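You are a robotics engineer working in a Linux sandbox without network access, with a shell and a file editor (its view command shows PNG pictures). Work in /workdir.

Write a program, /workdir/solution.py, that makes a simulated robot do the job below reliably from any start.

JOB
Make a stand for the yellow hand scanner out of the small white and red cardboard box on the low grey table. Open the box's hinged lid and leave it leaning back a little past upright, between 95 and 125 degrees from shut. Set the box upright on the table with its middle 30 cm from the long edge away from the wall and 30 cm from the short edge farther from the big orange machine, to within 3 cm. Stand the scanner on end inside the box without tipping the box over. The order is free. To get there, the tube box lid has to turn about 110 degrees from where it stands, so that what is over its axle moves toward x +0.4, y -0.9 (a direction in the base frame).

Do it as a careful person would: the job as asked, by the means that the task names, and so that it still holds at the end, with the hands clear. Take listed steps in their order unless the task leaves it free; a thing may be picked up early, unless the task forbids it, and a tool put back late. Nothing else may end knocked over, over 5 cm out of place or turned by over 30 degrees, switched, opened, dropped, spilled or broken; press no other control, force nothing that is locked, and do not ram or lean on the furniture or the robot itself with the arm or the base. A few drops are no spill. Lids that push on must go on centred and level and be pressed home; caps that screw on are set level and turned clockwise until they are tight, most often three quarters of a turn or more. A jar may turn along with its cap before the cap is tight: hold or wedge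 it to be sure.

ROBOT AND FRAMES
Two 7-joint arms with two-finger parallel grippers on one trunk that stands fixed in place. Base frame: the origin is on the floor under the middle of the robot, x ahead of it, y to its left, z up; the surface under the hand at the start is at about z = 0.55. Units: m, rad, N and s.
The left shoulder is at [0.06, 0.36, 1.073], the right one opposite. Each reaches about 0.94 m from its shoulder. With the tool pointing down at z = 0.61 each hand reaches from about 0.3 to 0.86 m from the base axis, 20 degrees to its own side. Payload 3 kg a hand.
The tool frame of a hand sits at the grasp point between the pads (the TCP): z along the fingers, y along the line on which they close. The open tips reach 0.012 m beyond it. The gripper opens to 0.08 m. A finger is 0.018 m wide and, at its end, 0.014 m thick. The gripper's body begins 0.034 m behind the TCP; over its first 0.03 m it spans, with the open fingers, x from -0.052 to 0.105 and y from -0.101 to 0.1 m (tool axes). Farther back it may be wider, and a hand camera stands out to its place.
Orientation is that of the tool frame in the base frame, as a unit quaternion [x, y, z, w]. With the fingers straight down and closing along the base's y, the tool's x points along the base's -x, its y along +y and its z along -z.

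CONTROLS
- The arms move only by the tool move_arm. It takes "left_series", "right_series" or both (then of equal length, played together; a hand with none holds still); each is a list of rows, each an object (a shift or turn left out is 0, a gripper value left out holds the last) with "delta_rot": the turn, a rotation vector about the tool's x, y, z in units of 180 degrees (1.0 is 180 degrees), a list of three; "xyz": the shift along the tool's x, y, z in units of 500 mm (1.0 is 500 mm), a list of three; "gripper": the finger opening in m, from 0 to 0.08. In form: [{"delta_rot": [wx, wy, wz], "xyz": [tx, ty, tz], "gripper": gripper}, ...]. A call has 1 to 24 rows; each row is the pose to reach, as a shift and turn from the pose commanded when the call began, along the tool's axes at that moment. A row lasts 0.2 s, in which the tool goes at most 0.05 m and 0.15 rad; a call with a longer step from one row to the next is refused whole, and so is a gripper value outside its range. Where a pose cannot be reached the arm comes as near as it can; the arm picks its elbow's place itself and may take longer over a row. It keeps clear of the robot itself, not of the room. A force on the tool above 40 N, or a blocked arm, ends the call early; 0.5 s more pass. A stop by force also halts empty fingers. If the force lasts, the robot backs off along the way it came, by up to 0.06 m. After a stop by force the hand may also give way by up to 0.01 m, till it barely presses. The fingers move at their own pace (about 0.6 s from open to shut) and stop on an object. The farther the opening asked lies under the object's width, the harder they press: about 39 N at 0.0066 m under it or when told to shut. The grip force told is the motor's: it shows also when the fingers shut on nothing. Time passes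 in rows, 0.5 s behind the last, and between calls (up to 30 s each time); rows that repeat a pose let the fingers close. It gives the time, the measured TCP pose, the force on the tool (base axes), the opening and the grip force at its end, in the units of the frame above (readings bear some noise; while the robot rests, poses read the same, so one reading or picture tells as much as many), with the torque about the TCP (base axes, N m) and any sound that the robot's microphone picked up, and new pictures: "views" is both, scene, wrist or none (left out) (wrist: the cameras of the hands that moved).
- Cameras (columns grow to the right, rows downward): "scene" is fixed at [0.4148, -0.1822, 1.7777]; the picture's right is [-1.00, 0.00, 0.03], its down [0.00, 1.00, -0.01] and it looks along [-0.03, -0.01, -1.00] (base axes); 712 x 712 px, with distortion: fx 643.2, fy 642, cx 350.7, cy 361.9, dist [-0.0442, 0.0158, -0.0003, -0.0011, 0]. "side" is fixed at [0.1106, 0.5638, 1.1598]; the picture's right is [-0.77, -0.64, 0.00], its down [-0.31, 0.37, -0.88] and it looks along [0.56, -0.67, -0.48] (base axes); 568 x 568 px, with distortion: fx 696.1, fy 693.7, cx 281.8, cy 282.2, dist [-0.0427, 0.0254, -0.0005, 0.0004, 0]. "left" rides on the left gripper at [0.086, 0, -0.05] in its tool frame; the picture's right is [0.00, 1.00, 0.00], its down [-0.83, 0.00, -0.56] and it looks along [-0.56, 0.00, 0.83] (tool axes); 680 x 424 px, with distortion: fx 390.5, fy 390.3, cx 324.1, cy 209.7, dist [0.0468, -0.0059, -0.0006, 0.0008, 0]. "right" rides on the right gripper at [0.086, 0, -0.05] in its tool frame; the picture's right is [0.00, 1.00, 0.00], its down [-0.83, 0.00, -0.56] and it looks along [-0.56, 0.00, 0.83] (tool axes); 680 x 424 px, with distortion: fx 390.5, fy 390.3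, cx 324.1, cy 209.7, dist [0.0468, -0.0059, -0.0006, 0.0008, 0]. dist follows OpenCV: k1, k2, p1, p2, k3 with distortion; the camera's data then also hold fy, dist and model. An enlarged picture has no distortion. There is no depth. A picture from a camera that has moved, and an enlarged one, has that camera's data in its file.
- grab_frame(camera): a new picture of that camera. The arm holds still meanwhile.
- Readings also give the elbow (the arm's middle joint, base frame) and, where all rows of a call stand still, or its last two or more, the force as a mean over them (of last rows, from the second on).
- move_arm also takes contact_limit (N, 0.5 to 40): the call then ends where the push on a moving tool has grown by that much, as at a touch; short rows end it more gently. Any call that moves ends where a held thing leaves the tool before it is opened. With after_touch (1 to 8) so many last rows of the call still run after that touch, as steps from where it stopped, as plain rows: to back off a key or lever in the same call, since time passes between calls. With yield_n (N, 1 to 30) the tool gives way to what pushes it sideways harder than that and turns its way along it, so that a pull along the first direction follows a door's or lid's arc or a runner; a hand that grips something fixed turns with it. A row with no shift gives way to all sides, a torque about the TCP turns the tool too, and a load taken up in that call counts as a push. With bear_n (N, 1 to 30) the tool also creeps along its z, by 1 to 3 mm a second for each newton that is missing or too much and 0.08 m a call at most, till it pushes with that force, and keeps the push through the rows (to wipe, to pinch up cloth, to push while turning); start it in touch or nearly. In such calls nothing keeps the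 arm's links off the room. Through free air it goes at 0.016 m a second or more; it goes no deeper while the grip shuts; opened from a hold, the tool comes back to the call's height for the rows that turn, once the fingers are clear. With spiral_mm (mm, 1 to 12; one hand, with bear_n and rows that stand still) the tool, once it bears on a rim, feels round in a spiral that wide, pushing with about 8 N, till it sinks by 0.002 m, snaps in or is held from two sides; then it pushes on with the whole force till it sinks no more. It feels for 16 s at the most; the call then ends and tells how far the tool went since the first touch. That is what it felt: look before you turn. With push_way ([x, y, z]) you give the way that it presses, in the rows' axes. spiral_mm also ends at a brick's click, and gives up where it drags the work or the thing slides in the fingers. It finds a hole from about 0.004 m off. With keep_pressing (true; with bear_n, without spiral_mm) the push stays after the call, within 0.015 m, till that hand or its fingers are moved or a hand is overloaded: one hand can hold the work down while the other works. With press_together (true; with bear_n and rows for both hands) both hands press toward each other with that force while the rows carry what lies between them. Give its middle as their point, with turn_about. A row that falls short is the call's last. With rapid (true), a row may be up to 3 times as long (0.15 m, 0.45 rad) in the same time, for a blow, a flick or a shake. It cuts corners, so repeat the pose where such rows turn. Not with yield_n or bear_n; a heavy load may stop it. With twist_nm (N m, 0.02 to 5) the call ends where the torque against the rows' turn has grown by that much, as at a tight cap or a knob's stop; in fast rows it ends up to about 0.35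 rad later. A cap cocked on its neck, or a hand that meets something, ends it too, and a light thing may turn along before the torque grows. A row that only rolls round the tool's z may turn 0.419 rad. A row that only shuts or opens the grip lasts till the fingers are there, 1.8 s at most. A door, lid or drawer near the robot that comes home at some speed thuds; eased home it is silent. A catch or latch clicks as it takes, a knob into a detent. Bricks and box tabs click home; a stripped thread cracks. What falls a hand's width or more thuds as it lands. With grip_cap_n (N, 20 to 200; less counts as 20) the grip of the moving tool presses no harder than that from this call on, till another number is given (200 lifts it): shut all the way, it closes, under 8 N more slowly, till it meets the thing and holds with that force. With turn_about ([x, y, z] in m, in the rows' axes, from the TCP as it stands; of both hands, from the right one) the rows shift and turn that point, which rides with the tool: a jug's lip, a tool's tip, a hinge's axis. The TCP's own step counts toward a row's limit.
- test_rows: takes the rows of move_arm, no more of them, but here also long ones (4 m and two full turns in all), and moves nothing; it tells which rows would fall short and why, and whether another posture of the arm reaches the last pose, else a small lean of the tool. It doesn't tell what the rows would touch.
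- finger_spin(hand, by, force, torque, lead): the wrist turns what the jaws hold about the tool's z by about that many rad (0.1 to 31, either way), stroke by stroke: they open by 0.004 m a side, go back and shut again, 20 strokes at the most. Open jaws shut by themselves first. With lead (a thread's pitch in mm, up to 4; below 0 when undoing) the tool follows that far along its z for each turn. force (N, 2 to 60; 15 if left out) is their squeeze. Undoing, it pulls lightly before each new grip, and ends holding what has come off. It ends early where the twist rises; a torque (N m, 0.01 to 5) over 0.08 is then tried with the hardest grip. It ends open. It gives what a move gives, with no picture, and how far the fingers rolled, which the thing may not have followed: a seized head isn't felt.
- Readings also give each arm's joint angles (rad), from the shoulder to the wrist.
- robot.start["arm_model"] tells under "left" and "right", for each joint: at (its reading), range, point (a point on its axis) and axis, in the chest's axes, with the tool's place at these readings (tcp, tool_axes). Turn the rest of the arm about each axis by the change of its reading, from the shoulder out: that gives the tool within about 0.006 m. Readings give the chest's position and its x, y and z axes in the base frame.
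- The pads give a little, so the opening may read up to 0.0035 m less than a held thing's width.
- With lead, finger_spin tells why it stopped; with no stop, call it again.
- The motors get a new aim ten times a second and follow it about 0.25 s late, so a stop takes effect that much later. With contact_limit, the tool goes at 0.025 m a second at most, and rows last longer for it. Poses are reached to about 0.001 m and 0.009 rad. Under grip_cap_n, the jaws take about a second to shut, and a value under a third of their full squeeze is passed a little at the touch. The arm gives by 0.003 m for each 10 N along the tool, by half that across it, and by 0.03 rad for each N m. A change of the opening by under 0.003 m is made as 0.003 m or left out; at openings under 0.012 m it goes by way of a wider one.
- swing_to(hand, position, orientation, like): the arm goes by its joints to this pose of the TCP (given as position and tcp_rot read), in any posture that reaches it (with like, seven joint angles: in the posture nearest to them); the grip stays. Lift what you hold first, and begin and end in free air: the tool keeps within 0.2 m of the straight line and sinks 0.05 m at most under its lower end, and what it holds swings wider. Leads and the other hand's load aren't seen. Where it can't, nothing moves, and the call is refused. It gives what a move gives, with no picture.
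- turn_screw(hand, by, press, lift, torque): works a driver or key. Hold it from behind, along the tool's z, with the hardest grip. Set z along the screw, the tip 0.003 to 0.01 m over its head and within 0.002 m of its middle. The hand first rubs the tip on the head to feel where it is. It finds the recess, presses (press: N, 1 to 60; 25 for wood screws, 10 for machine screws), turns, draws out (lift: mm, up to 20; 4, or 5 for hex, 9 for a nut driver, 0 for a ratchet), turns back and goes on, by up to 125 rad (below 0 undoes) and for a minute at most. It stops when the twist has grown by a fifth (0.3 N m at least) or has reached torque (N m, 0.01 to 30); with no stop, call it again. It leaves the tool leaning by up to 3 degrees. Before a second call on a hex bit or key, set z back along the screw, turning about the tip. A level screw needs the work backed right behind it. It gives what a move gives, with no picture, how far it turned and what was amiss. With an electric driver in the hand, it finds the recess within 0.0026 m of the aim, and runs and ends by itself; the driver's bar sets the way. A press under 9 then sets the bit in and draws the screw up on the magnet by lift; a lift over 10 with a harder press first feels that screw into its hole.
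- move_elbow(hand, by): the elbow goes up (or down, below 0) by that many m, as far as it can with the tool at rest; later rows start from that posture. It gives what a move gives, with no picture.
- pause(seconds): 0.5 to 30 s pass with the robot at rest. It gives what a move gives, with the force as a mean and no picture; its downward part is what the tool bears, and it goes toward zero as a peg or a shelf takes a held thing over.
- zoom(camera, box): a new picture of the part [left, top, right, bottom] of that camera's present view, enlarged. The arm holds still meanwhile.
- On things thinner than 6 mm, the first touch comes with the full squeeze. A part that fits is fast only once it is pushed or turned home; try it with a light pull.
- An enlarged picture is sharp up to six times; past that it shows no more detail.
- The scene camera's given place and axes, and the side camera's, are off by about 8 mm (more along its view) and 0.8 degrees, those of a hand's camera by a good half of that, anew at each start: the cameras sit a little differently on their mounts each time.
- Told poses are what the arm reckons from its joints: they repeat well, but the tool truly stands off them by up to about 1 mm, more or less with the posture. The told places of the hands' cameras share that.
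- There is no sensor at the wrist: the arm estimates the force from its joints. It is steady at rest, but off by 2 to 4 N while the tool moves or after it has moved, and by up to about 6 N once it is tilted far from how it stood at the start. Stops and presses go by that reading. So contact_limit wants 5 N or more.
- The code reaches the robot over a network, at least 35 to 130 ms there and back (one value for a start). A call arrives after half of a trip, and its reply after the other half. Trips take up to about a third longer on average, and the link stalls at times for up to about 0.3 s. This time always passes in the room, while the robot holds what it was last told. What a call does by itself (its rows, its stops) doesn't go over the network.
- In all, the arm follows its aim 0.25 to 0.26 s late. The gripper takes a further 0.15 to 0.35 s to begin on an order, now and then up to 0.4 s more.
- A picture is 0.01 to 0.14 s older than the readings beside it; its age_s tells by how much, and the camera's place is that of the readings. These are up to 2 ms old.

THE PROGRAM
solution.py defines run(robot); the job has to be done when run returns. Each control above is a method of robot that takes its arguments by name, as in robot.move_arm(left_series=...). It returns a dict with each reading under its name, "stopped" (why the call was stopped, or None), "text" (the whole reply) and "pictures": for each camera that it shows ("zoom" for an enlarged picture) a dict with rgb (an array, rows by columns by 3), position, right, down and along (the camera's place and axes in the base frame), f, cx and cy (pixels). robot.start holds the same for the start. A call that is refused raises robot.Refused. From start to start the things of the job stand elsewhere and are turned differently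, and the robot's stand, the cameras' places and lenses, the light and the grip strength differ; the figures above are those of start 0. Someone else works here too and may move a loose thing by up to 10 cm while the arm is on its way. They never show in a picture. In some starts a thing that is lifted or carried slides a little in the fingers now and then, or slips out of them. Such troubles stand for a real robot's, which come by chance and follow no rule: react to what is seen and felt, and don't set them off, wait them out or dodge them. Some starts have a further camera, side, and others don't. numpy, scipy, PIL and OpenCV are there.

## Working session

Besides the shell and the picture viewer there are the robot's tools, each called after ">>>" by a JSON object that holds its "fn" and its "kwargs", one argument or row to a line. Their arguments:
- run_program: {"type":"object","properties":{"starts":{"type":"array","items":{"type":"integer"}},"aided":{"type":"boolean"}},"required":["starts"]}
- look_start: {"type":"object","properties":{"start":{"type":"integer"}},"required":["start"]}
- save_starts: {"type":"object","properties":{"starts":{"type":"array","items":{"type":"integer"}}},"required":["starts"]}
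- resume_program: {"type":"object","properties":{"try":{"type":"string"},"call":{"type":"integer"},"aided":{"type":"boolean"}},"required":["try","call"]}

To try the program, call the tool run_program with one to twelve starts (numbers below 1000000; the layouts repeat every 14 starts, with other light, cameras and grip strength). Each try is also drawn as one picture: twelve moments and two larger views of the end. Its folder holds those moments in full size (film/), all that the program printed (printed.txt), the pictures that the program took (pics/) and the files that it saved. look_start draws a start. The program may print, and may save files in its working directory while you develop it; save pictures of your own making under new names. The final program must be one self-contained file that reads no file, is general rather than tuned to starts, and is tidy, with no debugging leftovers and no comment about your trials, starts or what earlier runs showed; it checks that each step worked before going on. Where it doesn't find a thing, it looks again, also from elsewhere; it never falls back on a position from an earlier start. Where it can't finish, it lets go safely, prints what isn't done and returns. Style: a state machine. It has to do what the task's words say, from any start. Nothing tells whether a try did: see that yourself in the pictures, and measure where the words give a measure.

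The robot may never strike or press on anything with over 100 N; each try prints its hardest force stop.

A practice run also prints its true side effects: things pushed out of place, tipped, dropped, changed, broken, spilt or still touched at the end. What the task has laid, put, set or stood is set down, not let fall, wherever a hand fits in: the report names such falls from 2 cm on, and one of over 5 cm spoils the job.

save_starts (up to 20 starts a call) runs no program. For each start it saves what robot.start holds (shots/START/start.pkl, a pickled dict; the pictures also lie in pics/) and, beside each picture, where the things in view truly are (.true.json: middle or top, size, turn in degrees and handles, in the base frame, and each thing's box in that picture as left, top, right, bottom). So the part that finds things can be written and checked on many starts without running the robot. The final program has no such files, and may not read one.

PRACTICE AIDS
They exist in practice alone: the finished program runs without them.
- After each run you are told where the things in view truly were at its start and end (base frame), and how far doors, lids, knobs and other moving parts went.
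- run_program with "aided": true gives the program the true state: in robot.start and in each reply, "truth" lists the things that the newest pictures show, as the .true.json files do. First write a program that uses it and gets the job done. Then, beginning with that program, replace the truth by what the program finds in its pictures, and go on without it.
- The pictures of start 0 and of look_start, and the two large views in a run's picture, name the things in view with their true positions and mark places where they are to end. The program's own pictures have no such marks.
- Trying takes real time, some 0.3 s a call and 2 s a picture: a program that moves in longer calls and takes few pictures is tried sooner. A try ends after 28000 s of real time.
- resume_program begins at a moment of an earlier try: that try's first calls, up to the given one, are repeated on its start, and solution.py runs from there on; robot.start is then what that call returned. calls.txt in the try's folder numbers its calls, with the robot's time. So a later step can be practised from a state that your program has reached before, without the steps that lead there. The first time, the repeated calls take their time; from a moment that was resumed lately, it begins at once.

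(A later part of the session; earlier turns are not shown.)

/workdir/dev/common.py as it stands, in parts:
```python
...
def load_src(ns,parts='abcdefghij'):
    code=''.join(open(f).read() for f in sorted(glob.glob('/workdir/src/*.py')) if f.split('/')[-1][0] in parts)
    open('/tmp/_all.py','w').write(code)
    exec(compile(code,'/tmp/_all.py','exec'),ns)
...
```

```bash
cd /workdir && cat src/g_routes.py src/h_arm.py
```

```text
# --------------------------------------------------------------------------
# Routes
# --------------------------------------------------------------------------

# The fingertip's distance from the hinge over the lid's angle: it begins at the lip and slides in.
LID_ARC = (np.array([-5, 0, 10, 55, 90]) * DEG, (0.107, 0.107, 0.1075, 0.106, 0.095))

# Where the fingers can pinch a wall, in the box's axes, and on which side the camera then is.
PINCHES = [((0.012, BOX_WIDTH / 2 - CARD / 2), 0), ((0.012, CARD / 2 - BOX_WIDTH / 2), 0),
           ((BOX_DEPTH / 2 - CARD / 2, 0), np.pi / 2), ((BOX_DEPTH / 2 - CARD / 2, 0), -np.pi / 2)]


def tool_axes(side, lean):
    """Fingers down with the camera on that side, then their tips leaning toward it."""
    return turn(UP * side) @ np.diag([1.0, -1.0, -1.0]) @ turn([0, lean, 0])


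def camera_side(axes):
    return azimuth(np.cross(UP, axes[:, 1]))


def looking(camera, target, distance, side, lean, aside=0.0):
    """The tool's pose in which its camera looks at the target, or that far beside it."""
    axes = tool_axes(side, lean)
    place = target - axes @ (distance * camera.R[:, 2] + camera.p + [0, aside, 0])
    return raised(Pose(place, axes))


def lid_route(box, tilt, camera_in_front):
    """The fingertips get under the lid's lip, or behind a lid too far open, and swing it."""
    opening = box.lid < LID_GOAL
    axes = (tool_axes(box.facing, -tilt) if camera_in_front
            else tool_axes(box.facing + np.pi, tilt))
    tip = axes @ [0.009 if opening != camera_in_front else -0.009, 0, 0.005]

    def at(angle, radius):
        return Pose(box.lid_at(angle).carry([radius, 0, 0]) - tip, axes)

    if box.lid < 10 * DEG:
        first = -5 * DEG
        beside = at(first, BOX_DEPTH + 0.02)
        approach = [beside.shifted(UP * 0.06), beside]
    else:
        first = box.lid + (-14 if opening else 14) * DEG
        approach = [at(first, LID_LENGTH + 0.06), at(first, LID_LENGTH + 0.02)]
    angles = np.linspace(first, LID_GOAL, int(abs(LID_GOAL - first) / (5 * DEG)) + 2)
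    return Route([raised(approach[0]), *approach], [at(a, np.interp(a, *LID_ARC)) for a in angles],
                 heading(box.facing) * (0.025 if opening else -0.025))


def box_route(box, place, spin, pinch, lift):
    """Pinch a wall from above, carry the box low over the table to the place and turn it."""
    grasp = Pose(np.array([*pinch[0], BOX_HEIGHT - 0.012]), tool_axes(pinch[1], 0))
    change = np.array([place[0] - box.x, place[1] - box.y, spin, 0])
    low = [box.plus(change * share).foot @ grasp for share in np.linspace(0, 1, 13)]
    return Route([raised(low[0]), low[0].shifted(UP * 0.035), low[0]],
                 [pose.shifted(UP * lift) for pose in low] + low[-1:],
                 np.zeros(3), carried(grasp.inverse(), BOX_BALLS))


def scanner_grasp(roll, tilt):
    """The tool in the scanner's axes: on the handle's end, leaning toward the head."""
    return (Pose(HANDLE_MIDDLE * [0, 0, 1], turn([roll, 0, 0]))
            @ Pose(np.array([0.025 - SCANNER_LENGTH / 2, 0, 0.002]), tool_axes(0, tilt)))


def pick_route(scanner, box, grasp):
    """Come onto the handle's end and lift the scanner off the table, or out of the box."""
    pick = scanner @ grasp
    hover = pick.shifted(0.02 * UP - 0.035 * pick.R[:, 2])
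    lifted = pick.shifted(UP * (BOX_HEIGHT + 0.035 if holds(box, scanner) else 0.04))
    return Route([raised(hover), hover, pick], [lifted], None, carried(grasp.inverse(), SCANNER_BALLS))


def placed(grasp, place, side, pitch):
    """The held scanner at the place, lying (pitch 0) or on its head, the camera on that side."""
    axes = tool_axes(side, np.arcsin(grasp.R[0, 2]) - pitch) @ grasp.R.T
    return resting(axes, place).shifted(UP * (place[2] - TABLE_Z))


def stand_route(box, grasp, forward, side):
    """Bring the scanner over the rim from the box's front and lower it onto its head."""
    side += box.facing
    down = placed(grasp, box.foot.carry([forward, 0, CARD]), side, np.pi / 2) @ grasp
    over = down.shifted(UP * (BOX_HEIGHT + 0.02))
    return Route([over.shifted(heading(side) * 0.07)], [over, down],
                 -0.05 * down.R[:, 2], carried(grasp.inverse(), SCANNER_BALLS))


def lay_route(grasp, place, side):
    """Lay the scanner on the table from above."""
    down = placed(grasp, place, side, 0.0) @ grasp
    load = carried(grasp.inverse(), SCANNER_BALLS)
    return Route([raised(down, load)], [down], -0.03 * down.R[:, 2], load)


# --------------------------------------------------------------------------
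# The arms
# --------------------------------------------------------------------------

class Setback(Exception):
    """A step did not go as meant."""


class Arm:
    """One arm with its gripper and its camera."""

    def __init__(self, robot, hand):
        self.robot, self.hand = robot, hand
        self.chain = Chain(robot.start, hand)
        self.aim = BASE
        self.read(robot.start)
        self.camera = self.pose.inverse() @ View(robot.start["pictures"][hand]).told
        self.mount = None
        self.outward = 1 if hand == "left" else -1
        self.home = Pose(np.array([0.40, 0.5 * self.outward, 1.0]),
                         tool_axes(108 * DEG * self.outward, -10 * DEG))
        self.home_joints = self.joints

    def read(self, reply):
        """Take the readings; where the tool stayed off its aim, the robot goes on from the tool."""
        self.pose = Pose(np.array(reply[f"{self.hand}_position"]),
                         Rotation.from_quat(reply[f"{self.hand}_tcp_rot"]).as_matrix())
        self.joints = np.array(reply[f"{self.hand}_joint angles"])
        self.width = reply[f"{self.hand}_grip_width"]
        shift, spin = self.pose.gap(self.aim)
        if reply.get("stopped") or shift > 0.002 or spin > 0.012:
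            self.aim = self.pose
        return not reply.get("stopped") and shift < 0.006 and spin < 0.06

    def play(self, poses, grip=None, **options):
        rows = []
        for pose in poses:
            step = self.aim.inverse() @ pose
            rows.append({"xyz": (step.p / 0.5).tolist(), "delta_rot": (turn_vector(step.R) / np.pi).tolist()})
            if grip is not None:
                rows[-1]["gripper"] = grip
        reply = self.robot.move_arm(**{f"{self.hand}_series": rows}, **options)
        self.aim = poses[-1]
        return self.read(reply)

    def follow(self, poses, step=0.03, **options):
        """Move the tool through the poses, `step` m a row; False if it stopped or fell short."""
        poses = fill(self.aim, poses, step, min(0.12, 6 * step))
        return all(self.play(poses[k:k + 24], **options) for k in range(0, len(poses), 24))

    def grip(self, opening, **options):
        self.play([self.aim], opening, **options)

    def swing(self, pose, posture):
        reply = self.robot.swing_to(hand=self.hand, position=pose.p.tolist(), like=posture.tolist(),
                                    orientation=Rotation.from_matrix(pose.R).as_quat().tolist())
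        self.aim = pose
        return self.read(reply)

    def look(self):
        picture = self.robot.grab_frame(camera=self.hand)["pictures"][self.hand]
        return View(picture, np.zeros(6) if self.mount is None else self.mount)

    def balls(self, load=NO_BALLS):
        return self.chain.balls(self.joints[None], np.vstack([HAND_BALLS, FINGER_BALLS, load]))[0]

    def has_scanner(self):
        return 0.022 < self.width < 0.045

    def obstacles(self):
        """Itself at home, as the other arm must see it."""
        return [(Pose(ball[:3], np.eye(3)), np.zeros(3), ball[3] + 0.02)
                for ball in self.chain.balls(self.home_joints[None], HAND_BALLS)[0]]


@dataclass
class Plan:
    """One way to do a deed: which arm, from which posture, and with which of the options."""

    cost: float = np.inf
    arm: Arm = None
    posture: np.ndarray = None
    route: Route = None
    option: tuple = ()

    def __bool__(self):
        return bool(self.cost < np.inf)

    def __lt__(self, other):
        return self.cost < other.cost


def require(condition, trouble):
    if not condition:
        raise Setback(trouble)
```

```bash
cd /workdir && cat src/i_job.py
```

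```text
# --------------------------------------------------------------------------
# The job
# --------------------------------------------------------------------------

class State(Enum):
    SURVEY = auto()
    INSPECT = auto()
    CHOOSE = auto()
    OPEN_LID = auto()
    MOVE_BOX = auto()
    PICK_SCANNER = auto()
    STAND_SCANNER = auto()
    LAY_SCANNER_ASIDE = auto()
    RECOVER = auto()
    END = auto()


ALL_ROUND = np.arange(0, 360, 10) * DEG
LID_ANGLES = np.array([0, 15, 30, 45, 60, 75, 90, 100, 110, 120, 135, 150]) * DEG
NEARBY = np.array([0, 15, -15, 30, -30]) * DEG


class Job:
    """What is known of the room, and one method for each state; each returns the next state."""

    def __init__(self, robot):
        self.robot = robot
        self.arms = [Arm(robot, "left"), Arm(robot, "right")]
        self.arm = None
        self.table = self.box = self.scanner = None
        self.edges_measured = False
        self.watched = None
        self.plan = None
        self.after_pick = None
        self.grasp = None
        self.away = None

    @property
    def goal(self):
        return self.table.carry([GOAL_FROM_EDGES, -GOAL_FROM_EDGES, 0])

    def other(self, arm):
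        return self.arms[arm is self.arms[0]]

    # ---- Getting about

    def room(self, arm):
        return furniture(self.table) + self.other(arm).obstacles()

    def best_plan(self, arms, route_of, options, things=()):
        """The cheapest plan; an option is a penalty followed by the arguments of `route_of`."""
        best = Plan()
        for (penalty, *option), arm in product(sorted(options, key=lambda o: o[0]), arms):
            penalty += 0.3 * (arm is not self.arm)
            if penalty < best.cost:
                route = route_of(*option)
                cost, posture = rate_route(arm.chain, arm.joints, route, [*self.room(arm), *things])
                best = min(best, Plan(cost + penalty, arm, posture, route, option))
        return best

    def travel(self, pose, posture, things=(TRAVEL_FLOOR,), load=NO_BALLS):
        """Take the working arm by its joints to that pose and posture."""
        arm = self.arm
        way = joint_way(arm.chain, arm.joints, posture, [*self.room(arm), *things], load)
        require(way, "there is no clear way for the arm")
        for via in way[:-1]:
            require(arm.swing(arm.chain.pose(via), via), "the arm was stopped on its way")
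        require(arm.swing(pose, posture), "the arm was stopped on its way")

    def begin(self, plan, **how):
        self.travel(plan.route.approach[0], plan.posture, **how)

    def withdraw(self):
        """Bring the hand from its work up to where it can travel."""
        away = np.zeros(3) if self.away is None else self.away
        self.away = None
        self.arm.follow(retreat(self.arm.aim, away), 0.02)

    def send_home(self):
        if self.arm and self.arm.pose.gap(self.arm.home)[0] > 0.01:
            self.travel(self.arm.home, self.arm.home_joints)

    # ---- Looking

    def view_from(self, target, distance, sides, lean, aside=0.0):
        """A picture of the target from the first of the sides that suits the arm, or None."""
        def route_of(side):
            return Route([looking(self.arm.camera, target, distance, side, lean, aside)])

        plan = self.best_plan([self.arm], route_of, [(0.05 * k, s) for k, s in enumerate(sides)])
        if not plan:
            return None
        self.begin(plan)
        return self.arm.look()

    def spot_box(self, view):
        """Find the box in this picture, near where it was; False if it does not show."""
        box = fit_box(view, self.box, self.box.lid == 0)
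        if print_match(view, box) < 0.8:
            box, match = find_box(view, (box.x, box.y), 0.14, ALL_ROUND, LID_ANGLES)
            if match < 0.65:
                return False
        self.box = box if box.lid > 4 * DEG else fit_box(view, replace(box, lid=0), True)
        return True

    def view_box(self, swing=0.0, lean=0.0, aside=0.0):
        """A picture that shows the lid, from the usual place changed by so much or from elsewhere."""
        middle = self.box.lid_at(self.box.lid).carry([LID_LENGTH / 2, 0, 0])
        side, usual = (self.box.facing, -15 * DEG) if self.box.lid > 50 * DEG else (np.pi, 10 * DEG)
        sides = side + swing + NEARBY
        tries = [(0.26, sides, usual + lean, aside), (0.36, sides, 30 * DEG)]
        tries += [(0.36, sides + k * np.pi / 2, -10 * DEG) for k in (0, 1, 3, 2)]
        for viewpoint in tries:
            view = self.view_from(middle, *viewpoint)
            if view and self.spot_box(view):
                return view
        self.box = None
        raise Setback("the box is not where it was")

    def calibrate(self):
        """Learn how the working hand's camera sits on its mount."""
        views = [self.view_box(swing * DEG, lean * DEG, aside)
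                 for swing, lean, aside in ((45, -5, 0.05), (0, 20, 0.0), (-45, 0, -0.05))]
        mount, box = fit_mount(views, self.box)
        require(min(print_match(view, box) for view in views) > 0.8, "the views of the box disagree")
        self.arm.mount, self.box = mount, box

    def measure_edges(self):
        """Find the two edges that the goal is measured from, from over the table's corner."""
        for inward in (0.13, 0.08, 0.18):
            view = self.view_from(self.table.carry([inward, -inward, 0]), 0.5,
                                  np.array([180, 135, 225, 90, 270]) * DEG, 25 * DEG)
            if view:
                table, seen = find_table(view, self.table, 0.04, np.arange(-3, 3.1, 0.5) * DEG, 0.002)
                if seen > 0.1:
                    self.table, self.edges_measured = table, True
                    return
        raise Setback("the table's edges do not show")

    def view_scanner(self):
        """Find the scanner near where it was; two views tell how it is tilted if it does not lie."""
        inside = holds(self.box, self.scanner)
        place = self.scanner.carry(HANDLE_MIDDLE)
        swings = (50, -50, 0, 100, -100) if inside else (0, 70, -70, 140, -140)
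        sights = []
        for k, swing in enumerate(swings):
            view = self.view_from(place, 0.3 if k < 2 else 0.42,
                                  (self.box.facing if inside else np.pi) + swing * DEG + NEARBY,
                                  0.0 if inside else 20 * DEG)
            if view is None:
                continue
            scanner, match, sight = find_scanner(view, place, 0.3)
            if match < 0.4:
                continue
            sights.append(sight)
            if match < 0.93 or abs(scanner.R[2, 0]) > 0.5:
                if len(sights) < 2:
                    place = scanner.carry(HANDLE_MIDDLE)
                    continue
                scanner, match = best_scanner(sights[-2:], resting_guesses(sight), free_moves)
            if match > 0.75:
                self.scanner = scanner
                return
        self.scanner = None
        raise Setback("the scanner is not where it was")

    def check_box_stayed(self, load=NO_BALLS):
        """The idle hand's camera tells whether the box has been moved since it was last looked at."""
        earlier, balls = self.watched
        alike = likeness(earlier, self.other(self.arm).look(), self.box.corners,
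                         np.vstack([balls, self.arm.balls(load)]))
        require(alike is None or alike > 0.6, "the box has been moved")

    def check_grasp(self):
        """See how the scanner sits between the fingers by now."""
        arm = self.arm
        require(arm.has_scanner(), "the scanner is not in the hand")
        view = arm.look()
        mask = max(yellow_patches(view), key=np.sum, default=None)
        require(mask is not None, "the scanner does not show in the hand")
        moves = np.zeros((4, 6))
        moves[:3, :3], moves[3, 3:] = 0.001 * np.eye(3), 0.02 * self.grasp.R[:, 1]
        guesses = [arm.pose.nudged([slide, 0, 0, 0, -sag * DEG, 0]) @ self.grasp.inverse()
                   for sag in (0, 15, 35) for slide in (0, 0.012)]
        scanner, match = best_scanner([Sight(view, mask, border_of(view, mask))], guesses, lambda _: moves)
        require(match > 0.7, "the scanner sits oddly in the hand")
        self.scanner, self.grasp = scanner, scanner.inverse() @ arm.pose

    # ---- Planning

    def plan_lid(self):
        lean = 1 if self.box.lid < LID_GOAL else -1
        options = [(0.02 * abs(tilt - 22) + 0.1 * in_front, lean * tilt * DEG, in_front)
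                   for tilt in (10, 16, 22, 30) for in_front in (False, True)]
        return self.best_plan(self.arms, partial(lid_route, self.box), options, scanner_blocks(self.scanner))

    def plan_carry(self, place, facing):
        spin = wrap(facing - self.box.facing)
        options = [(0.1 * abs(way) + 10 * lift, place, way, pinch, lift)
                   for way in (spin, spin - 2 * np.pi * np.sign(spin))
                   for pinch in PINCHES for lift in (0.01, 0.055)]
        return self.best_plan(self.arms, partial(box_route, self.box), options, scanner_blocks(self.scanner))

    def plan_stand(self, arm, box, grasp):
        options = [(5 * forward + 0.5 * abs(side), forward, side)
                   for forward in (0, 0.01, 0.018, 0.023) for side in NEARBY]
        return self.best_plan([arm], partial(stand_route, box, grasp), options, box_blocks(box))

    def plan_lay(self, arm, grasp):
        """A free spot for the scanner, well away from the box and from the box's goal."""
        spots = [self.table.carry([x, -y, 0]) for x in (0.1, 0.2, 0.3, 0.4) for y in (0.08, 0.15, 0.25, 0.35)]
        options = [(0.003 * abs(side - 190) + 3 * max(0.3 - np.linalg.norm(spot - self.box.foot.p), 0),
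                    spot, side * DEG) for spot in spots for side in (190, 140, 240, 90)
                   if min(np.linalg.norm(spot - p) for p in (self.goal, self.box.foot.p)) > 0.21]
        return self.best_plan([arm], partial(lay_route, grasp), options, box_blocks(self.box))

    def plan_pick(self, arms, box, then):
        """The best way to pick the scanner up, given the plan `then(arm, grasp)` that follows it."""
        best = Plan()
        rolls = [roll for roll in np.arange(4) * np.pi / 2
                 if (self.scanner @ scanner_grasp(roll, 0)).R[2, 2] < 0.5]
        for tilt, arm, roll in product((32, 45, 22, 15, 8), arms, rolls):
            grasp = scanner_grasp(roll, tilt * DEG)
            pick = self.best_plan([arm], partial(pick_route, self.scanner, box),
                                  [(0.01 * abs(tilt - 35), grasp)], box_blocks(box))
            if pick < best:
                best = min(best, replace(pick, cost=pick.cost + then(arm, grasp).cost))
        return best

    def plan_pick_to_stand(self, arms, box):
        return self.plan_pick(arms, box, lambda arm, grasp: self.plan_stand(arm, box, grasp))

    def plan_box_to_goal(self, scanner_counts):
        """The carry that leaves the box facing the side from which a hand can bring the scanner."""
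        best = Plan()
        for helper, angle in product(self.arms, (120, 140, 100)):
            facing = azimuth(self.goal - helper.chain.points[0]) + angle * DEG * helper.outward
            then = 0.0
            if scanner_counts:
                then = self.plan_pick_to_stand([helper], Box(*self.goal[:2], facing, LID_GOAL)).cost
            if then < best.cost:
                carry = self.plan_carry(self.goal, facing)
                best = min(best, replace(carry, cost=carry.cost + then))
        return best

    def plan_box_aside(self):
        """A carry that makes room round the scanner."""
        away = azimuth(self.box.foot.p - self.scanner.p)
        places = [self.box.foot.p + 0.13 * heading(away + swing * DEG) for swing in (0, 40, -40, 80, -80)]
        return min((self.plan_carry(place, self.box.facing) for place in places
                    if np.all(np.abs(self.table.local(place)[:2] - [0.3, -0.3]) < 0.22)), default=Plan())

    # ---- What is still to do

    def undone(self):
        """The parts of the job that the last look did not show as done."""
        if self.box is None or self.scanner is None:
            return ["lid", "box", "scanner"]
        stands = holds(self.box, self.scanner) and abs(self.scanner.R[2, 0]) > np.cos(12 * DEG)
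        lid_margin, box_margin = (2 * DEG, 0.005) if stands else (6 * DEG, 0.015)
        done = {"lid": abs(self.box.lid - LID_GOAL) < 15 * DEG - lid_margin,
                "box": np.linalg.norm(self.box.foot.p - self.goal) < 0.03 - box_margin,
                "scanner": stands}
        return [part for part in done if not done[part]]

    def ways_on(self, part):
        """Plans toward that part of the job with their states, the most direct first."""
        if part == "lid":
            yield State.OPEN_LID, self.plan_lid()
        elif part == "box":
            yield State.MOVE_BOX, self.plan_box_to_goal(True)
        else:
            yield State.STAND_SCANNER, self.plan_pick_to_stand(self.arms, self.box)
        if part != "lid" or holds(self.box, self.scanner):
            yield State.LAY_SCANNER_ASIDE, self.plan_pick(self.arms, self.box, self.plan_lay)
        if part != "lid":
            yield State.MOVE_BOX, self.plan_box_aside()

    # ---- States

    def survey(self):
        """With the arms out of the way, find the table, the box and the scanner roughly."""
        if self.table is None:
            for arm in self.arms:
                require(arm.follow([arm.home], 0.045, grip=0.08), "the arm was stopped on its way")
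                arm.home_joints = arm.joints
        self.send_home()
        for camera in ("scene", "left", "right", "side"):
            if camera not in self.robot.start["pictures"]:
                continue
            view = View(self.robot.grab_frame(camera=camera)["pictures"][camera])
            if self.table is None:
                table, seen = find_table(view, AHEAD, 0.2, np.arange(-12, 13, 1.5) * DEG, 0.004)
                if seen < 0.07:
                    continue
                self.table = table
            for lids in ([0], LID_ANGLES[4::2]):
                if self.box is None:
                    box, match = find_box(view, self.goal, 0.36, ALL_ROUND, lids)
                    self.box = box if match > 0.7 else None
            if self.scanner is None:
                scanner, match, _ = find_scanner(view, self.goal + 0.02 * UP, 0.5)
                self.scanner = scanner if match > 0.82 else None
            if self.box and self.scanner:
                return State.INSPECT if self.arm else State.CHOOSE
        raise Setback("the box or the scanner does not show")

    def inspect(self):
        """Look closely at the scanner and the box with the working hand's camera."""
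        if self.box is None or self.scanner is None:
            return State.SURVEY
        if self.arm.mount is None:
            self.calibrate()
        if not self.edges_measured:
            self.measure_edges()
        self.view_scanner()
        self.view_box()
        self.watched = self.other(self.arm).look(), self.arm.balls()
        return State.CHOOSE

    def choose(self):
        """Plan the next deed; an arm that takes over looks for itself first."""
        undone = self.undone()
        if not undone:
            return State.END
        state, self.plan = next(((s, p) for s, p in self.ways_on(undone[0]) if p), (None, None))
        require(self.plan, f"neither arm can get at the {undone[0]}")
        if self.plan.arm is not self.arm:
            self.send_home()
            self.arm = self.plan.arm
            return State.INSPECT
        if state in (State.STAND_SCANNER, State.LAY_SCANNER_ASIDE):
            self.after_pick = state
            return State.PICK_SCANNER
        return state

    def open_lid(self):
        arm, route, planned = self.arm, self.plan.route, self.box
        self.begin(self.plan)
        require(arm.follow(route.approach[1:2], 0.02, grip=0.05), "the hand was stopped over the box")
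        if self.box.lid == 0:
            self.spot_box(arm.look())
            require(planned.foot.gap(self.box.foot)[0] < 0.007, "the box has been moved")
            route = lid_route(self.box, *self.plan.option)
        require(arm.follow(route.approach[2:], 0.01, contact_limit=8), "the fingers met the box too soon")
        self.check_box_stayed()
        self.away = route.away
        require(arm.follow(route.work, 0.006), "the fingers were stopped at the lid")
        self.box = replace(self.box, lid=LID_GOAL)
        self.withdraw()
        return State.INSPECT

    def move_box(self):
        arm, route = self.arm, self.plan.route
        self.begin(self.plan)
        arm.grip(0.04)
        for pose in route.approach[1:]:
            self.check_box_stayed()
            require(arm.follow([pose], 0.01, contact_limit=8), "the hand met the box too soon")
        arm.grip(0.0, grip_cap_n=25)
        in_hand = arm.pose.inverse() @ self.box.foot
        arm.follow(route.work[:-1], 0.012)
        arm.follow([arm.aim.shifted(UP * (route.work[-1].p - arm.aim.p))], 0.005, contact_limit=6)
        foot = arm.pose @ in_hand
        self.box = Box(*foot.p[:2], azimuth(foot.R[:, 0]), self.box.lid)
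        arm.grip(0.03)
        self.withdraw()
        return State.INSPECT

    def pick_scanner(self):
        arm, route, (grasp,) = self.arm, self.plan.route, self.plan.option
        self.begin(self.plan)
        require(arm.follow(route.approach[1:2], 0.02, grip=0.075), "the hand was stopped over the scanner")
        sights = scanner_sights(arm.look(), self.scanner.carry(HANDLE_MIDDLE), 0.06)
        require(sights, "the scanner has been moved")
        scanner, match = best_scanner(sights[:1], [self.scanner], table_moves)
        require(match > 0.7 and self.scanner.gap(scanner)[0] < 0.007, "the scanner has been moved")
        route = pick_route(scanner, self.box, grasp)
        self.away = route.approach[1].p - route.approach[2].p
        require(arm.follow(route.approach[1:], 0.01, contact_limit=8), "the fingers met the scanner too soon")
        arm.grip(0.0, grip_cap_n=200)
        require(arm.has_scanner(), "the fingers missed the scanner")
        self.grasp = grasp
        require(arm.follow(route.work, 0.01), "the scanner did not come up")
        self.away = None
        self.check_grasp()
        return self.after_pick

    def stand_scanner(self):
        arm = self.arm
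        plan = self.plan_stand(arm, self.box, self.grasp)
        require(plan, "there is no way into the box")
        self.check_box_stayed(plan.route.load)
        self.begin(plan, things=[TABLE_TOP, *box_blocks(self.box)], load=plan.route.load)
        self.check_box_stayed(plan.route.load)
        for _ in range(2):
            self.check_grasp()
            route = stand_route(self.box, self.grasp, *plan.option)
            require(arm.follow(route.work[:1], 0.015), "the hand was stopped over the box")
        require(arm.follow([route.work[1].shifted(UP * 0.03)], 0.01, contact_limit=8),
                "the scanner met the box's rim")
        self.set_down(route)
        return State.INSPECT

    def lay_scanner_aside(self):
        arm = self.arm
        plan = self.plan_lay(arm, self.grasp)
        require(plan, "there is no free spot for the scanner")
        arm.follow([raised(arm.aim, plan.route.load)], 0.02)
        self.begin(plan, load=plan.route.load)
        self.check_grasp()
        route = lay_route(self.grasp, *plan.option)
        arm.follow([route.approach[0], route.work[0].shifted(UP * 0.05)], 0.02)
        self.set_down(route)
        return State.INSPECT

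    def set_down(self, route):
        """Lower the scanner till it is felt to bear on what is under it, then let go."""
        arm = self.arm
        require(arm.has_scanner(), "the scanner is not in the hand")
        arm.follow([route.work[-1].shifted(-UP * 0.012)], 0.003, contact_limit=6)
        self.scanner, self.grasp = arm.pose @ self.grasp.inverse(), None
        arm.grip(0.07)
        self.away = route.away
        self.withdraw()

    def recover(self):
        """After a setback: keep hold of the scanner if it is there, else get the hand clear."""
        arm = self.arm
        if arm is None:
            return State.SURVEY
        if self.grasp is not None:
            if arm.has_scanner():
                return State.LAY_SCANNER_ASIDE
            under = arm.pose @ self.grasp.inverse()
            self.scanner, self.grasp = resting(under.R, under.p), None
        if arm.width < 0.045:
            arm.grip(0.05)
        self.withdraw()
        return State.INSPECT


def run(robot):
    job = Job(robot)
    state, setbacks = State.SURVEY, 0
    for _ in range(70):
        try:
            state = getattr(job, state.name.lower())()
        except (Setback, robot.Refused) as trouble:
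            print(f"{state.name}: {trouble}")
            state, setbacks = State.RECOVER, setbacks + 1
        if state is State.END or setbacks > 5:
            break
    job.send_home()
    print("Not done:", job.undone())
```

```bash
cd /workdir && cut -c1-260 runs/009_start10/printed.txt | head -120; ls runs/009_start10
```

```text
       find_table seen 0.44
       find_box Box(0.6786,-0.0316,f=94.5,lid=0.0) 0.98
       best_scanner 1 views, 16 guesses: 0.978 Pose([0.4449 0.0175 0.568 ],x=[-0.767 -0.642  0.   ],z=[0. 0. 1.])
  [3 t=7.1] survey -> State.CHOOSE Pose([0.3   0.156 0.55 ],x=[1. 0. 0.],z=[0. 0. 1.])Box(0.6786,-0.0316,f=94.5,lid=0.0)Pose([0.4449 0.0175 0.568 ],x=[-0.767 -0.642  0.   ],z=[0. 0. 1.]) (12.3s)
  [3 t=7.1] choose -> State.INSPECT Plan(0.57,left,q=[-0.2   0.9   0.66  1.78 -0.3   0.47 -1.01],['0.384', 'True']) (0.5s)
  [8 t=22.8] spot_box -> True Box(0.6785,-0.0445,f=93.7,lid=0.0) TRUE box [0.678, -0.039, 0.597] f=94 tilt 0 lid -0.0 sc [0.446, 0.013, 0.568] yaw -141.0 tilt 0 (0.4s)
  [11 t=26.5] spot_box -> True Box(0.6790,-0.0448,f=93.9,lid=0.0) TRUE box [0.678, -0.039, 0.597] f=94 tilt 0 lid -0.0 sc [0.446, 0.013, 0.568] yaw -141.0 tilt 0 (0.3s)
  [14 t=30.1] spot_box -> True Box(0.6725,-0.0408,f=93.8,lid=0.0) TRUE box [0.678, -0.039, 0.597] f=94 tilt 0 lid -0.0 sc [0.446, 0.013, 0.568] yaw -141.0 tilt 0 (0.4s)
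       fit_mount [0.98, 0.98, 0.98]
  [14 t=30.1] calibrate -> None left [0.0025 0.0042 0.0064 0.0049 0.0075 0.0057] Box(0.6785,-0.0392,f=93.5,lid=0.0) TRUE box [0.678, -0.039, 0.597] f=94 tilt 0 lid -0.0 sc [0.446, 0.013, 0.568] yaw -141.0 tilt 0 (22.3s)
       find_table seen 0.34
  [17 t=37.5] measure_edges -> None goal [ 0.5993 -0.1526  0.55  ] yaw -0.5 (5.6s)
       best_scanner 1 views, 16 guesses: 0.994 Pose([0.4469 0.012  0.568 ],x=[-0.778 -0.628  0.   ],z=[0. 0. 1.])
  [20 t=40.4] view_scanner -> None Pose([0.4469 0.012  0.568 ],x=[-0.778 -0.628  0.   ],z=[0. 0. 1.]) TRUE box [0.678, -0.039, 0.597] f=94 tilt 0 lid -0.0 sc [0.446, 0.013, 0.568] yaw -141.0 tilt 0 (3.1s)
  [23 t=43.8] spot_box -> True Box(0.6788,-0.0395,f=93.7,lid=0.0) TRUE box [0.678, -0.039, 0.597] f=94 tilt 0 lid -0.0 sc [0.446, 0.013, 0.568] yaw -141.0 tilt 0 (0.5s)
  [24 t=43.8] inspect -> State.CHOOSE  (36.1s)
  [24 t=43.8] choose -> State.OPEN_LID Plan(0.26,left,q=[-0.18  0.91  0.66  1.76 -0.31  0.49 -1.01],['0.384', 'True']) (0.3s)
  [28 t=50.3] spot_box -> True Box(0.6783,-0.0398,f=93.2,lid=0.0) TRUE box [0.678, -0.039, 0.597] f=94 tilt 0 lid -0.0 sc [0.446, 0.013, 0.568] yaw -141.0 tilt 0 (0.5s)
       likeness 0.947
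  [34 t=68.0] open_lid -> State.INSPECT  (23.4s)
       best_scanner 1 views, 16 guesses: 0.980 Pose([0.4456 0.0122 0.568 ],x=[-0.778 -0.628  0.   ],z=[0. 0. 1.])
  [37 t=71.4] view_scanner -> None Pose([0.4456 0.0122 0.568 ],x=[-0.778 -0.628  0.   ],z=[0. 0. 1.]) TRUE box [0.678, -0.051, 0.597] f=93 tilt 0 lid 105.9 sc [0.446, 0.013, 0.568] yaw -141.0 tilt 0 (4.0s)
  [42 t=77.3] spot_box -> True Box(0.6792,-0.0518,f=92.8,lid=102.0) TRUE box [0.678, -0.051, 0.597] f=93 tilt 0 lid 105.9 sc [0.446, 0.013, 0.568] yaw -141.0 tilt 0 (0.4s)
  [43 t=77.3] inspect -> State.CHOOSE  (11.1s)
  [43 t=77.3] choose -> State.MOVE_BOX Plan(0.88,left,q=[-0.01  1.02  0.79  1.55 -0.84  0.95 -0.46],['[ 0.5993 -0.1526  0.55  ]', '-0.285', '((0.012, 0.05475), 0)', '0.010']) (8.4s)
       likeness 0.983
       likeness 0.853
  [55 t=109.9] move_box -> State.INSPECT  (27.3s)
       best_scanner 1 views, 16 guesses: 0.988 Pose([0.4463 0.012  0.568 ],x=[-0.78  -0.626  0.   ],z=[0. 0. 1.])
  [58 t=113.0] view_scanner -> None Pose([0.4463 0.012  0.568 ],x=[-0.78  -0.626  0.   ],z=[0. 0. 1.]) TRUE box [0.6, -0.152, 0.597] f=77 tilt 0 lid 106.0 sc [0.446, 0.013, 0.568] yaw -141.0 tilt 0 (3.6s)
  [63 t=118.9] spot_box -> True Box(0.6002,-0.1536,f=76.0,lid=102.2) TRUE box [0.6, -0.152, 0.597] f=77 tilt 0 lid 106.0 sc [0.446, 0.013, 0.568] yaw -141.0 tilt 0 (0.3s)
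  [64 t=118.9] inspect -> State.CHOOSE  (10.0s)
  [64 t=118.9] choose -> State.PICK_SCANNER Plan(0.37,left,q=[0.16 0.65 0.25 1.94 0.6  1.07 0.64],['Pose([-0.055  0.    -0.001],x=[0.707 0.    0.707],z=[ 0.71  0.   -0.71])']) (1.3s)
       best_scanner 1 views, 1 guesses: 0.994 Pose([0.4461 0.0129 0.568 ],x=[-0.777 -0.63   0.   ],z=[0. 0. 1.])
       best_scanner 1 views, 6 guesses: 0.966 Pose([0.4449 0.0119 0.6059],x=[-0.776 -0.631 -0.002],z=[-0. -0.  1.])
  [74 t=135.2] check_grasp -> None grasp p=[-0.0564  0.0006  0.0007] tilt=45.0 w=0.0356 Pose([0.4449 0.0119 0.6059],x=[-0.776 -0.631 -0.002],z=[-0. -0.  1.]) TRUE box [0.6, -0.152, 0.597] f=77 tilt 0 lid 106.0 sc [0.446, 0.012, 0.608] yaw -141.0 tilt 0 (0.9s)
  [74 t=135.2] pick_scanner -> State.STAND_SCANNER  (14.1s)
       likeness 0.993
       likeness 0.994
       best_scanner 1 views, 6 guesses: 0.949 Pose([ 0.6177 -0.0819  0.7478],x=[-0.008 -0.014 -1.   ],z=[ 0.24  0.97 -0.02])
  [81 t=142.2] check_grasp -> None grasp p=[-0.0562  0.0003 -0.0011] tilt=46.0 w=0.0356 Pose([ 0.6177 -0.0819  0.7478],x=[-0.008 -0.014 -1.   ],z=[ 0.24  0.97 -0.02]) TRUE box [0.6, -0.152, 0.597] f=77 tilt 0 lid 106.0 sc [0.618, -0.08, 0.749] yaw 177.0 tilt 9
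       best_scanner 1 views, 6 guesses: 0.933 Pose([ 0.6009 -0.1506  0.7476],x=[-0.003 -0.007 -1.   ],z=[ 0.24  0.97 -0.01])
  [83 t=144.3] check_grasp -> None grasp p=[-0.0558  0.0004 -0.0019] tilt=46.3 w=0.0356 Pose([ 0.6009 -0.1506  0.7476],x=[-0.003 -0.007 -1.   ],z=[ 0.24  0.97 -0.01]) TRUE box [0.6, -0.152, 0.597] f=77 tilt 0 lid 106.0 sc [0.601, -0.15, 0.749] yaw 67.0 tilt 89
     call 86 move_arm STOPPED stopped in row 13 (left hand): the force on the tool changed by as much as was asked; the commanded pose now lies on the row's line, as far along as the tool got
  [88 t=156.4] set_down -> None Pose([ 0.6015 -0.1506  0.6319],x=[ 0.001  0.003 -1.   ],z=[0.24 0.97 0.  ]) (7.8s)
  [88 t=156.4] stand_scanner -> State.INSPECT  (26.3s)
       best_scanner 1 views, 16 guesses: 0.986 Pose([ 0.6029 -0.1504  0.63  ],x=[ 0.  0. -1.],z=[0.37 0.93 0.  ])
       best_scanner 1 views, 16 guesses: 0.970 Pose([ 0.5993 -0.1496  0.63  ],x=[ 0.  0. -1.],z=[0.36 0.93 0.  ])
       best_scanner 2 views, 16 guesses: 0.973 Pose([ 0.6004 -0.1484  0.6327],x=[-0.019 -0.001 -1.   ],z=[ 0.37  0.93 -0.01])
  [94 t=164.0] view_scanner -> None Pose([ 0.6004 -0.1484  0.6327],x=[-0.019 -0.001 -1.   ],z=[ 0.37  0.93 -0.01]) TRUE box [0.6, -0.152, 0.597] f=77 tilt 0 lid 106.0 sc [0.602, -0.148, 0.632] yaw 77.0 tilt 90 (8.7s)
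       find_box Box(0.5973,-0.1625,f=76.6,lid=88.2) 0.75
  [97 t=168.0] spot_box -> True Box(0.5973,-0.1625,f=76.6,lid=88.2) TRUE box [0.6, -0.152, 0.597] f=77 tilt 0 lid 106.0 sc [0.602, -0.148, 0.632] yaw 77.0 tilt 90 (7.7s)
  [98 t=168.0] inspect -> State.CHOOSE  (22.6s)
  [100 t=179.9] choose -> State.INSPECT Plan(0.40,right,q=[ 0.57  0.6  -0.15  1.92 -0.27  0.89 -0.7 ],['0.384', 'False']) (2.7s)
  [107 t=189.7] spot_box -> True Box(0.5937,-0.1536,f=77.0,lid=105.2) TRUE box [0.6, -0.152, 0.597] f=77 tilt 0 lid 106.0 sc [0.602, -0.148, 0.632] yaw 77.0 tilt 90 (0.5s)
  [110 t=193.2] spot_box -> True Box(0.5941,-0.1524,f=76.9,lid=105.3) TRUE box [0.6, -0.152, 0.597] f=77 tilt 0 lid 106.0 sc [0.602, -0.148, 0.632] yaw 77.0 tilt 90 (0.2s)
  [119 t=206.4] spot_box -> True Box(0.5984,-0.1464,f=75.9,lid=105.7) TRUE box [0.6, -0.152, 0.597] f=77 tilt 0 lid 106.0 sc [0.602, -0.148, 0.632] yaw 77.0 tilt 90 (0.3s)
       fit_mount [0.95, 0.97, 0.97]
  [119 t=206.4] calibrate -> None right [ 0.0079  0.0044  0.0045  0.0142 -0.0062  0.0111] Box(0.6016,-0.1529,f=75.9,lid=105.5) TRUE box [0.6, -0.152, 0.597] f=77 tilt 0 lid 106.0 sc [0.602, -0.148, 0.632] yaw 77.0 tilt 90 (26.9s)
       best_scanner 1 views, 16 guesses: 0.984 Pose([ 0.6037 -0.1512  0.63  ],x=[ 0.  0. -1.],z=[0.38 0.92 0.  ])
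       best_scanner 1 views, 16 guesses: 0.983 Pose([ 0.5988 -0.1494  0.63  ],x=[ 0.  0. -1.],z=[0.19 0.98 0.  ])
       best_scanner 2 views, 16 guesses: 0.968 Pose([ 0.6016 -0.1482  0.6332],x=[-0.003  0.01  -1.   ],z=[0.22 0.98 0.01])
  [133 t=234.3] view_scanner -> None Pose([ 0.6016 -0.1482  0.6332],x=[-0.003  0.01  -1.   ],z=[0.22 0.98 0.01]) TRUE box [0.6, -0.152, 0.597] f=77 tilt 0 lid 106.0 sc [0.602, -0.148, 0.632] yaw 77.0 tilt 90 (20.6s)
  [136 t=239.0] spot_box -> True Box(0.6015,-0.1544,f=75.9,lid=104.0) TRUE box [0.6, -0.152, 0.597] f=77 tilt 0 lid 106.0 sc [0.602, -0.148, 0.632] yaw 77.0 tilt 90 (0.3s)
  [137 t=239.0] inspect -> State.CHOOSE  (52.4s)
  [137 t=239.0] choose -> State.END Plan(0.40,right,q=[ 0.57  0.6  -0.15  1.92 -0.27  0.89 -0.7 ],['0.384', 'False']) (0.0s)
Not done: []
calls.txt
film
film.png
pics
printed.txt
solution.py
views.pkl
```

View /workdir/runs/009_start10/film.png

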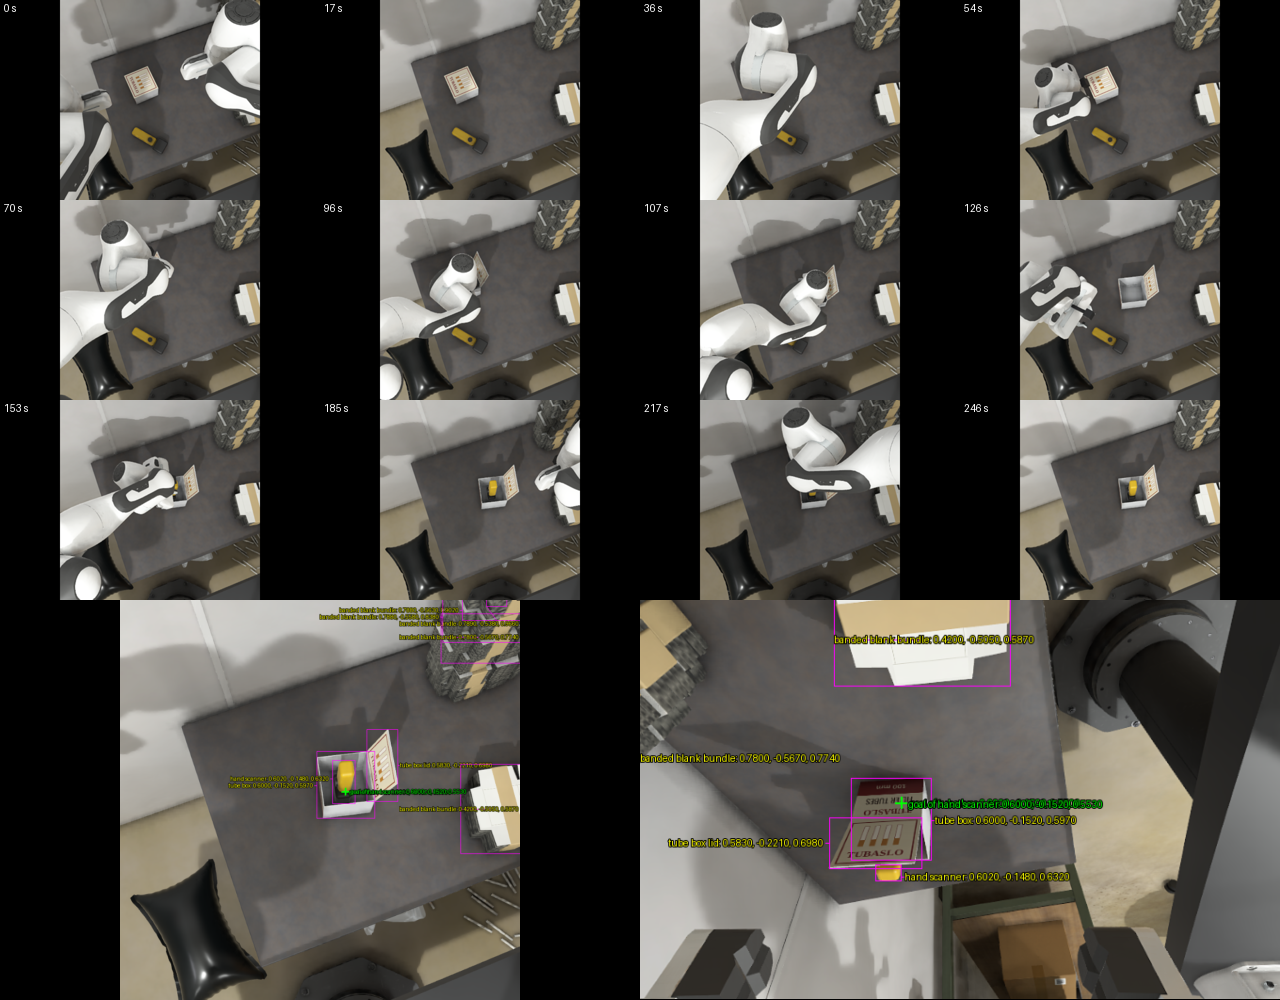

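```bash
cd /workdir && cat dev/common.py && cat > dev/t_v.py <<'E'
import sys, pickle, numpy as np, cv2
sys.path.insert(0,'dev')
from common import *
globals().update(load_src())
run, calls = sys.argv[1], [int(c) for c in sys.argv[2:]]
V = pickle.load(open(f'runs/{run}/views.pkl','rb'))
ims=[]
for n, cam, pic, T, arms in V:
    if n in calls:
        im = np.ascontiguousarray(np.asarray(pic['rgb'])[..., ::-1]).copy()
        if im.shape[:2]!=(424,680):
            s=424/im.shape[0]; im=cv2.resize(im,None,fx=s,fy=s); im=np.pad(im,((0,0),(0,680-im.shape[1]),(0,0)))
        cv2.putText(im, f'{n} {cam}', (5,20), 0, 0.7, (0,255,0), 2); ims.append(im)
while len(ims)%2: ims.append(ims[0]*0)
cv2.imwrite('view/v.png', np.vstack([np.hstack(ims[k:k+2]) for k in range(0,len(ims),2)]))
E
python3 dev/t_v.py 009_start10 97 42 107 136
```

```text
import pickle,json,glob,time,sys
import numpy as np
from PIL import Image
np.set_printoptions(precision=4,suppress=True,linewidth=200)
def load_src(ns,parts='abcdefghij'):
    code=''.join(open(f).read() for f in sorted(glob.glob('/workdir/src/*.py')) if f.split('/')[-1][0] in parts)
    open('/tmp/_all.py','w').write(code)
    exec(compile(code,'/tmp/_all.py','exec'),ns)
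def truth_of(i):
    th={}
    for k in (i%14,i%14+14,i%14+28,i%14+42,i):
        for f in sorted(glob.glob(f'/workdir/shots/{k}/pics/*.true.json')):
            for t in json.load(open(f))['things']: th[t['name']]=t
    return th
def start_of(i): return pickle.load(open(f'/workdir/shots/{i}/start.pkl','rb'))
def pic_of(path):
    p={k:np.array(v) if isinstance(v,list) else v for k,v in json.load(open(path[:-4]+'.json')).items()}
    p['rgb']=np.array(Image.open(path).convert('RGB')); return pTraceback (most recent call last):
  File "/workdir/dev/t_v.py", line 4, in <module>
    globals().update(load_src())
                     ~~~~~~~~^^
TypeError: load_src() missing 1 required positional argument: 'ns'
```

View /workdir/view/v.png

```text
The path /workdir/view/v.png does not exist. Please provide a valid path.
```

```bash
cd /workdir && sed -i 's/globals().update(load_src())/load_src(globals())/' dev/t_v.py && python3 dev/t_v.py 009_start10 97 42 107 136
```

```text
(no output)
```

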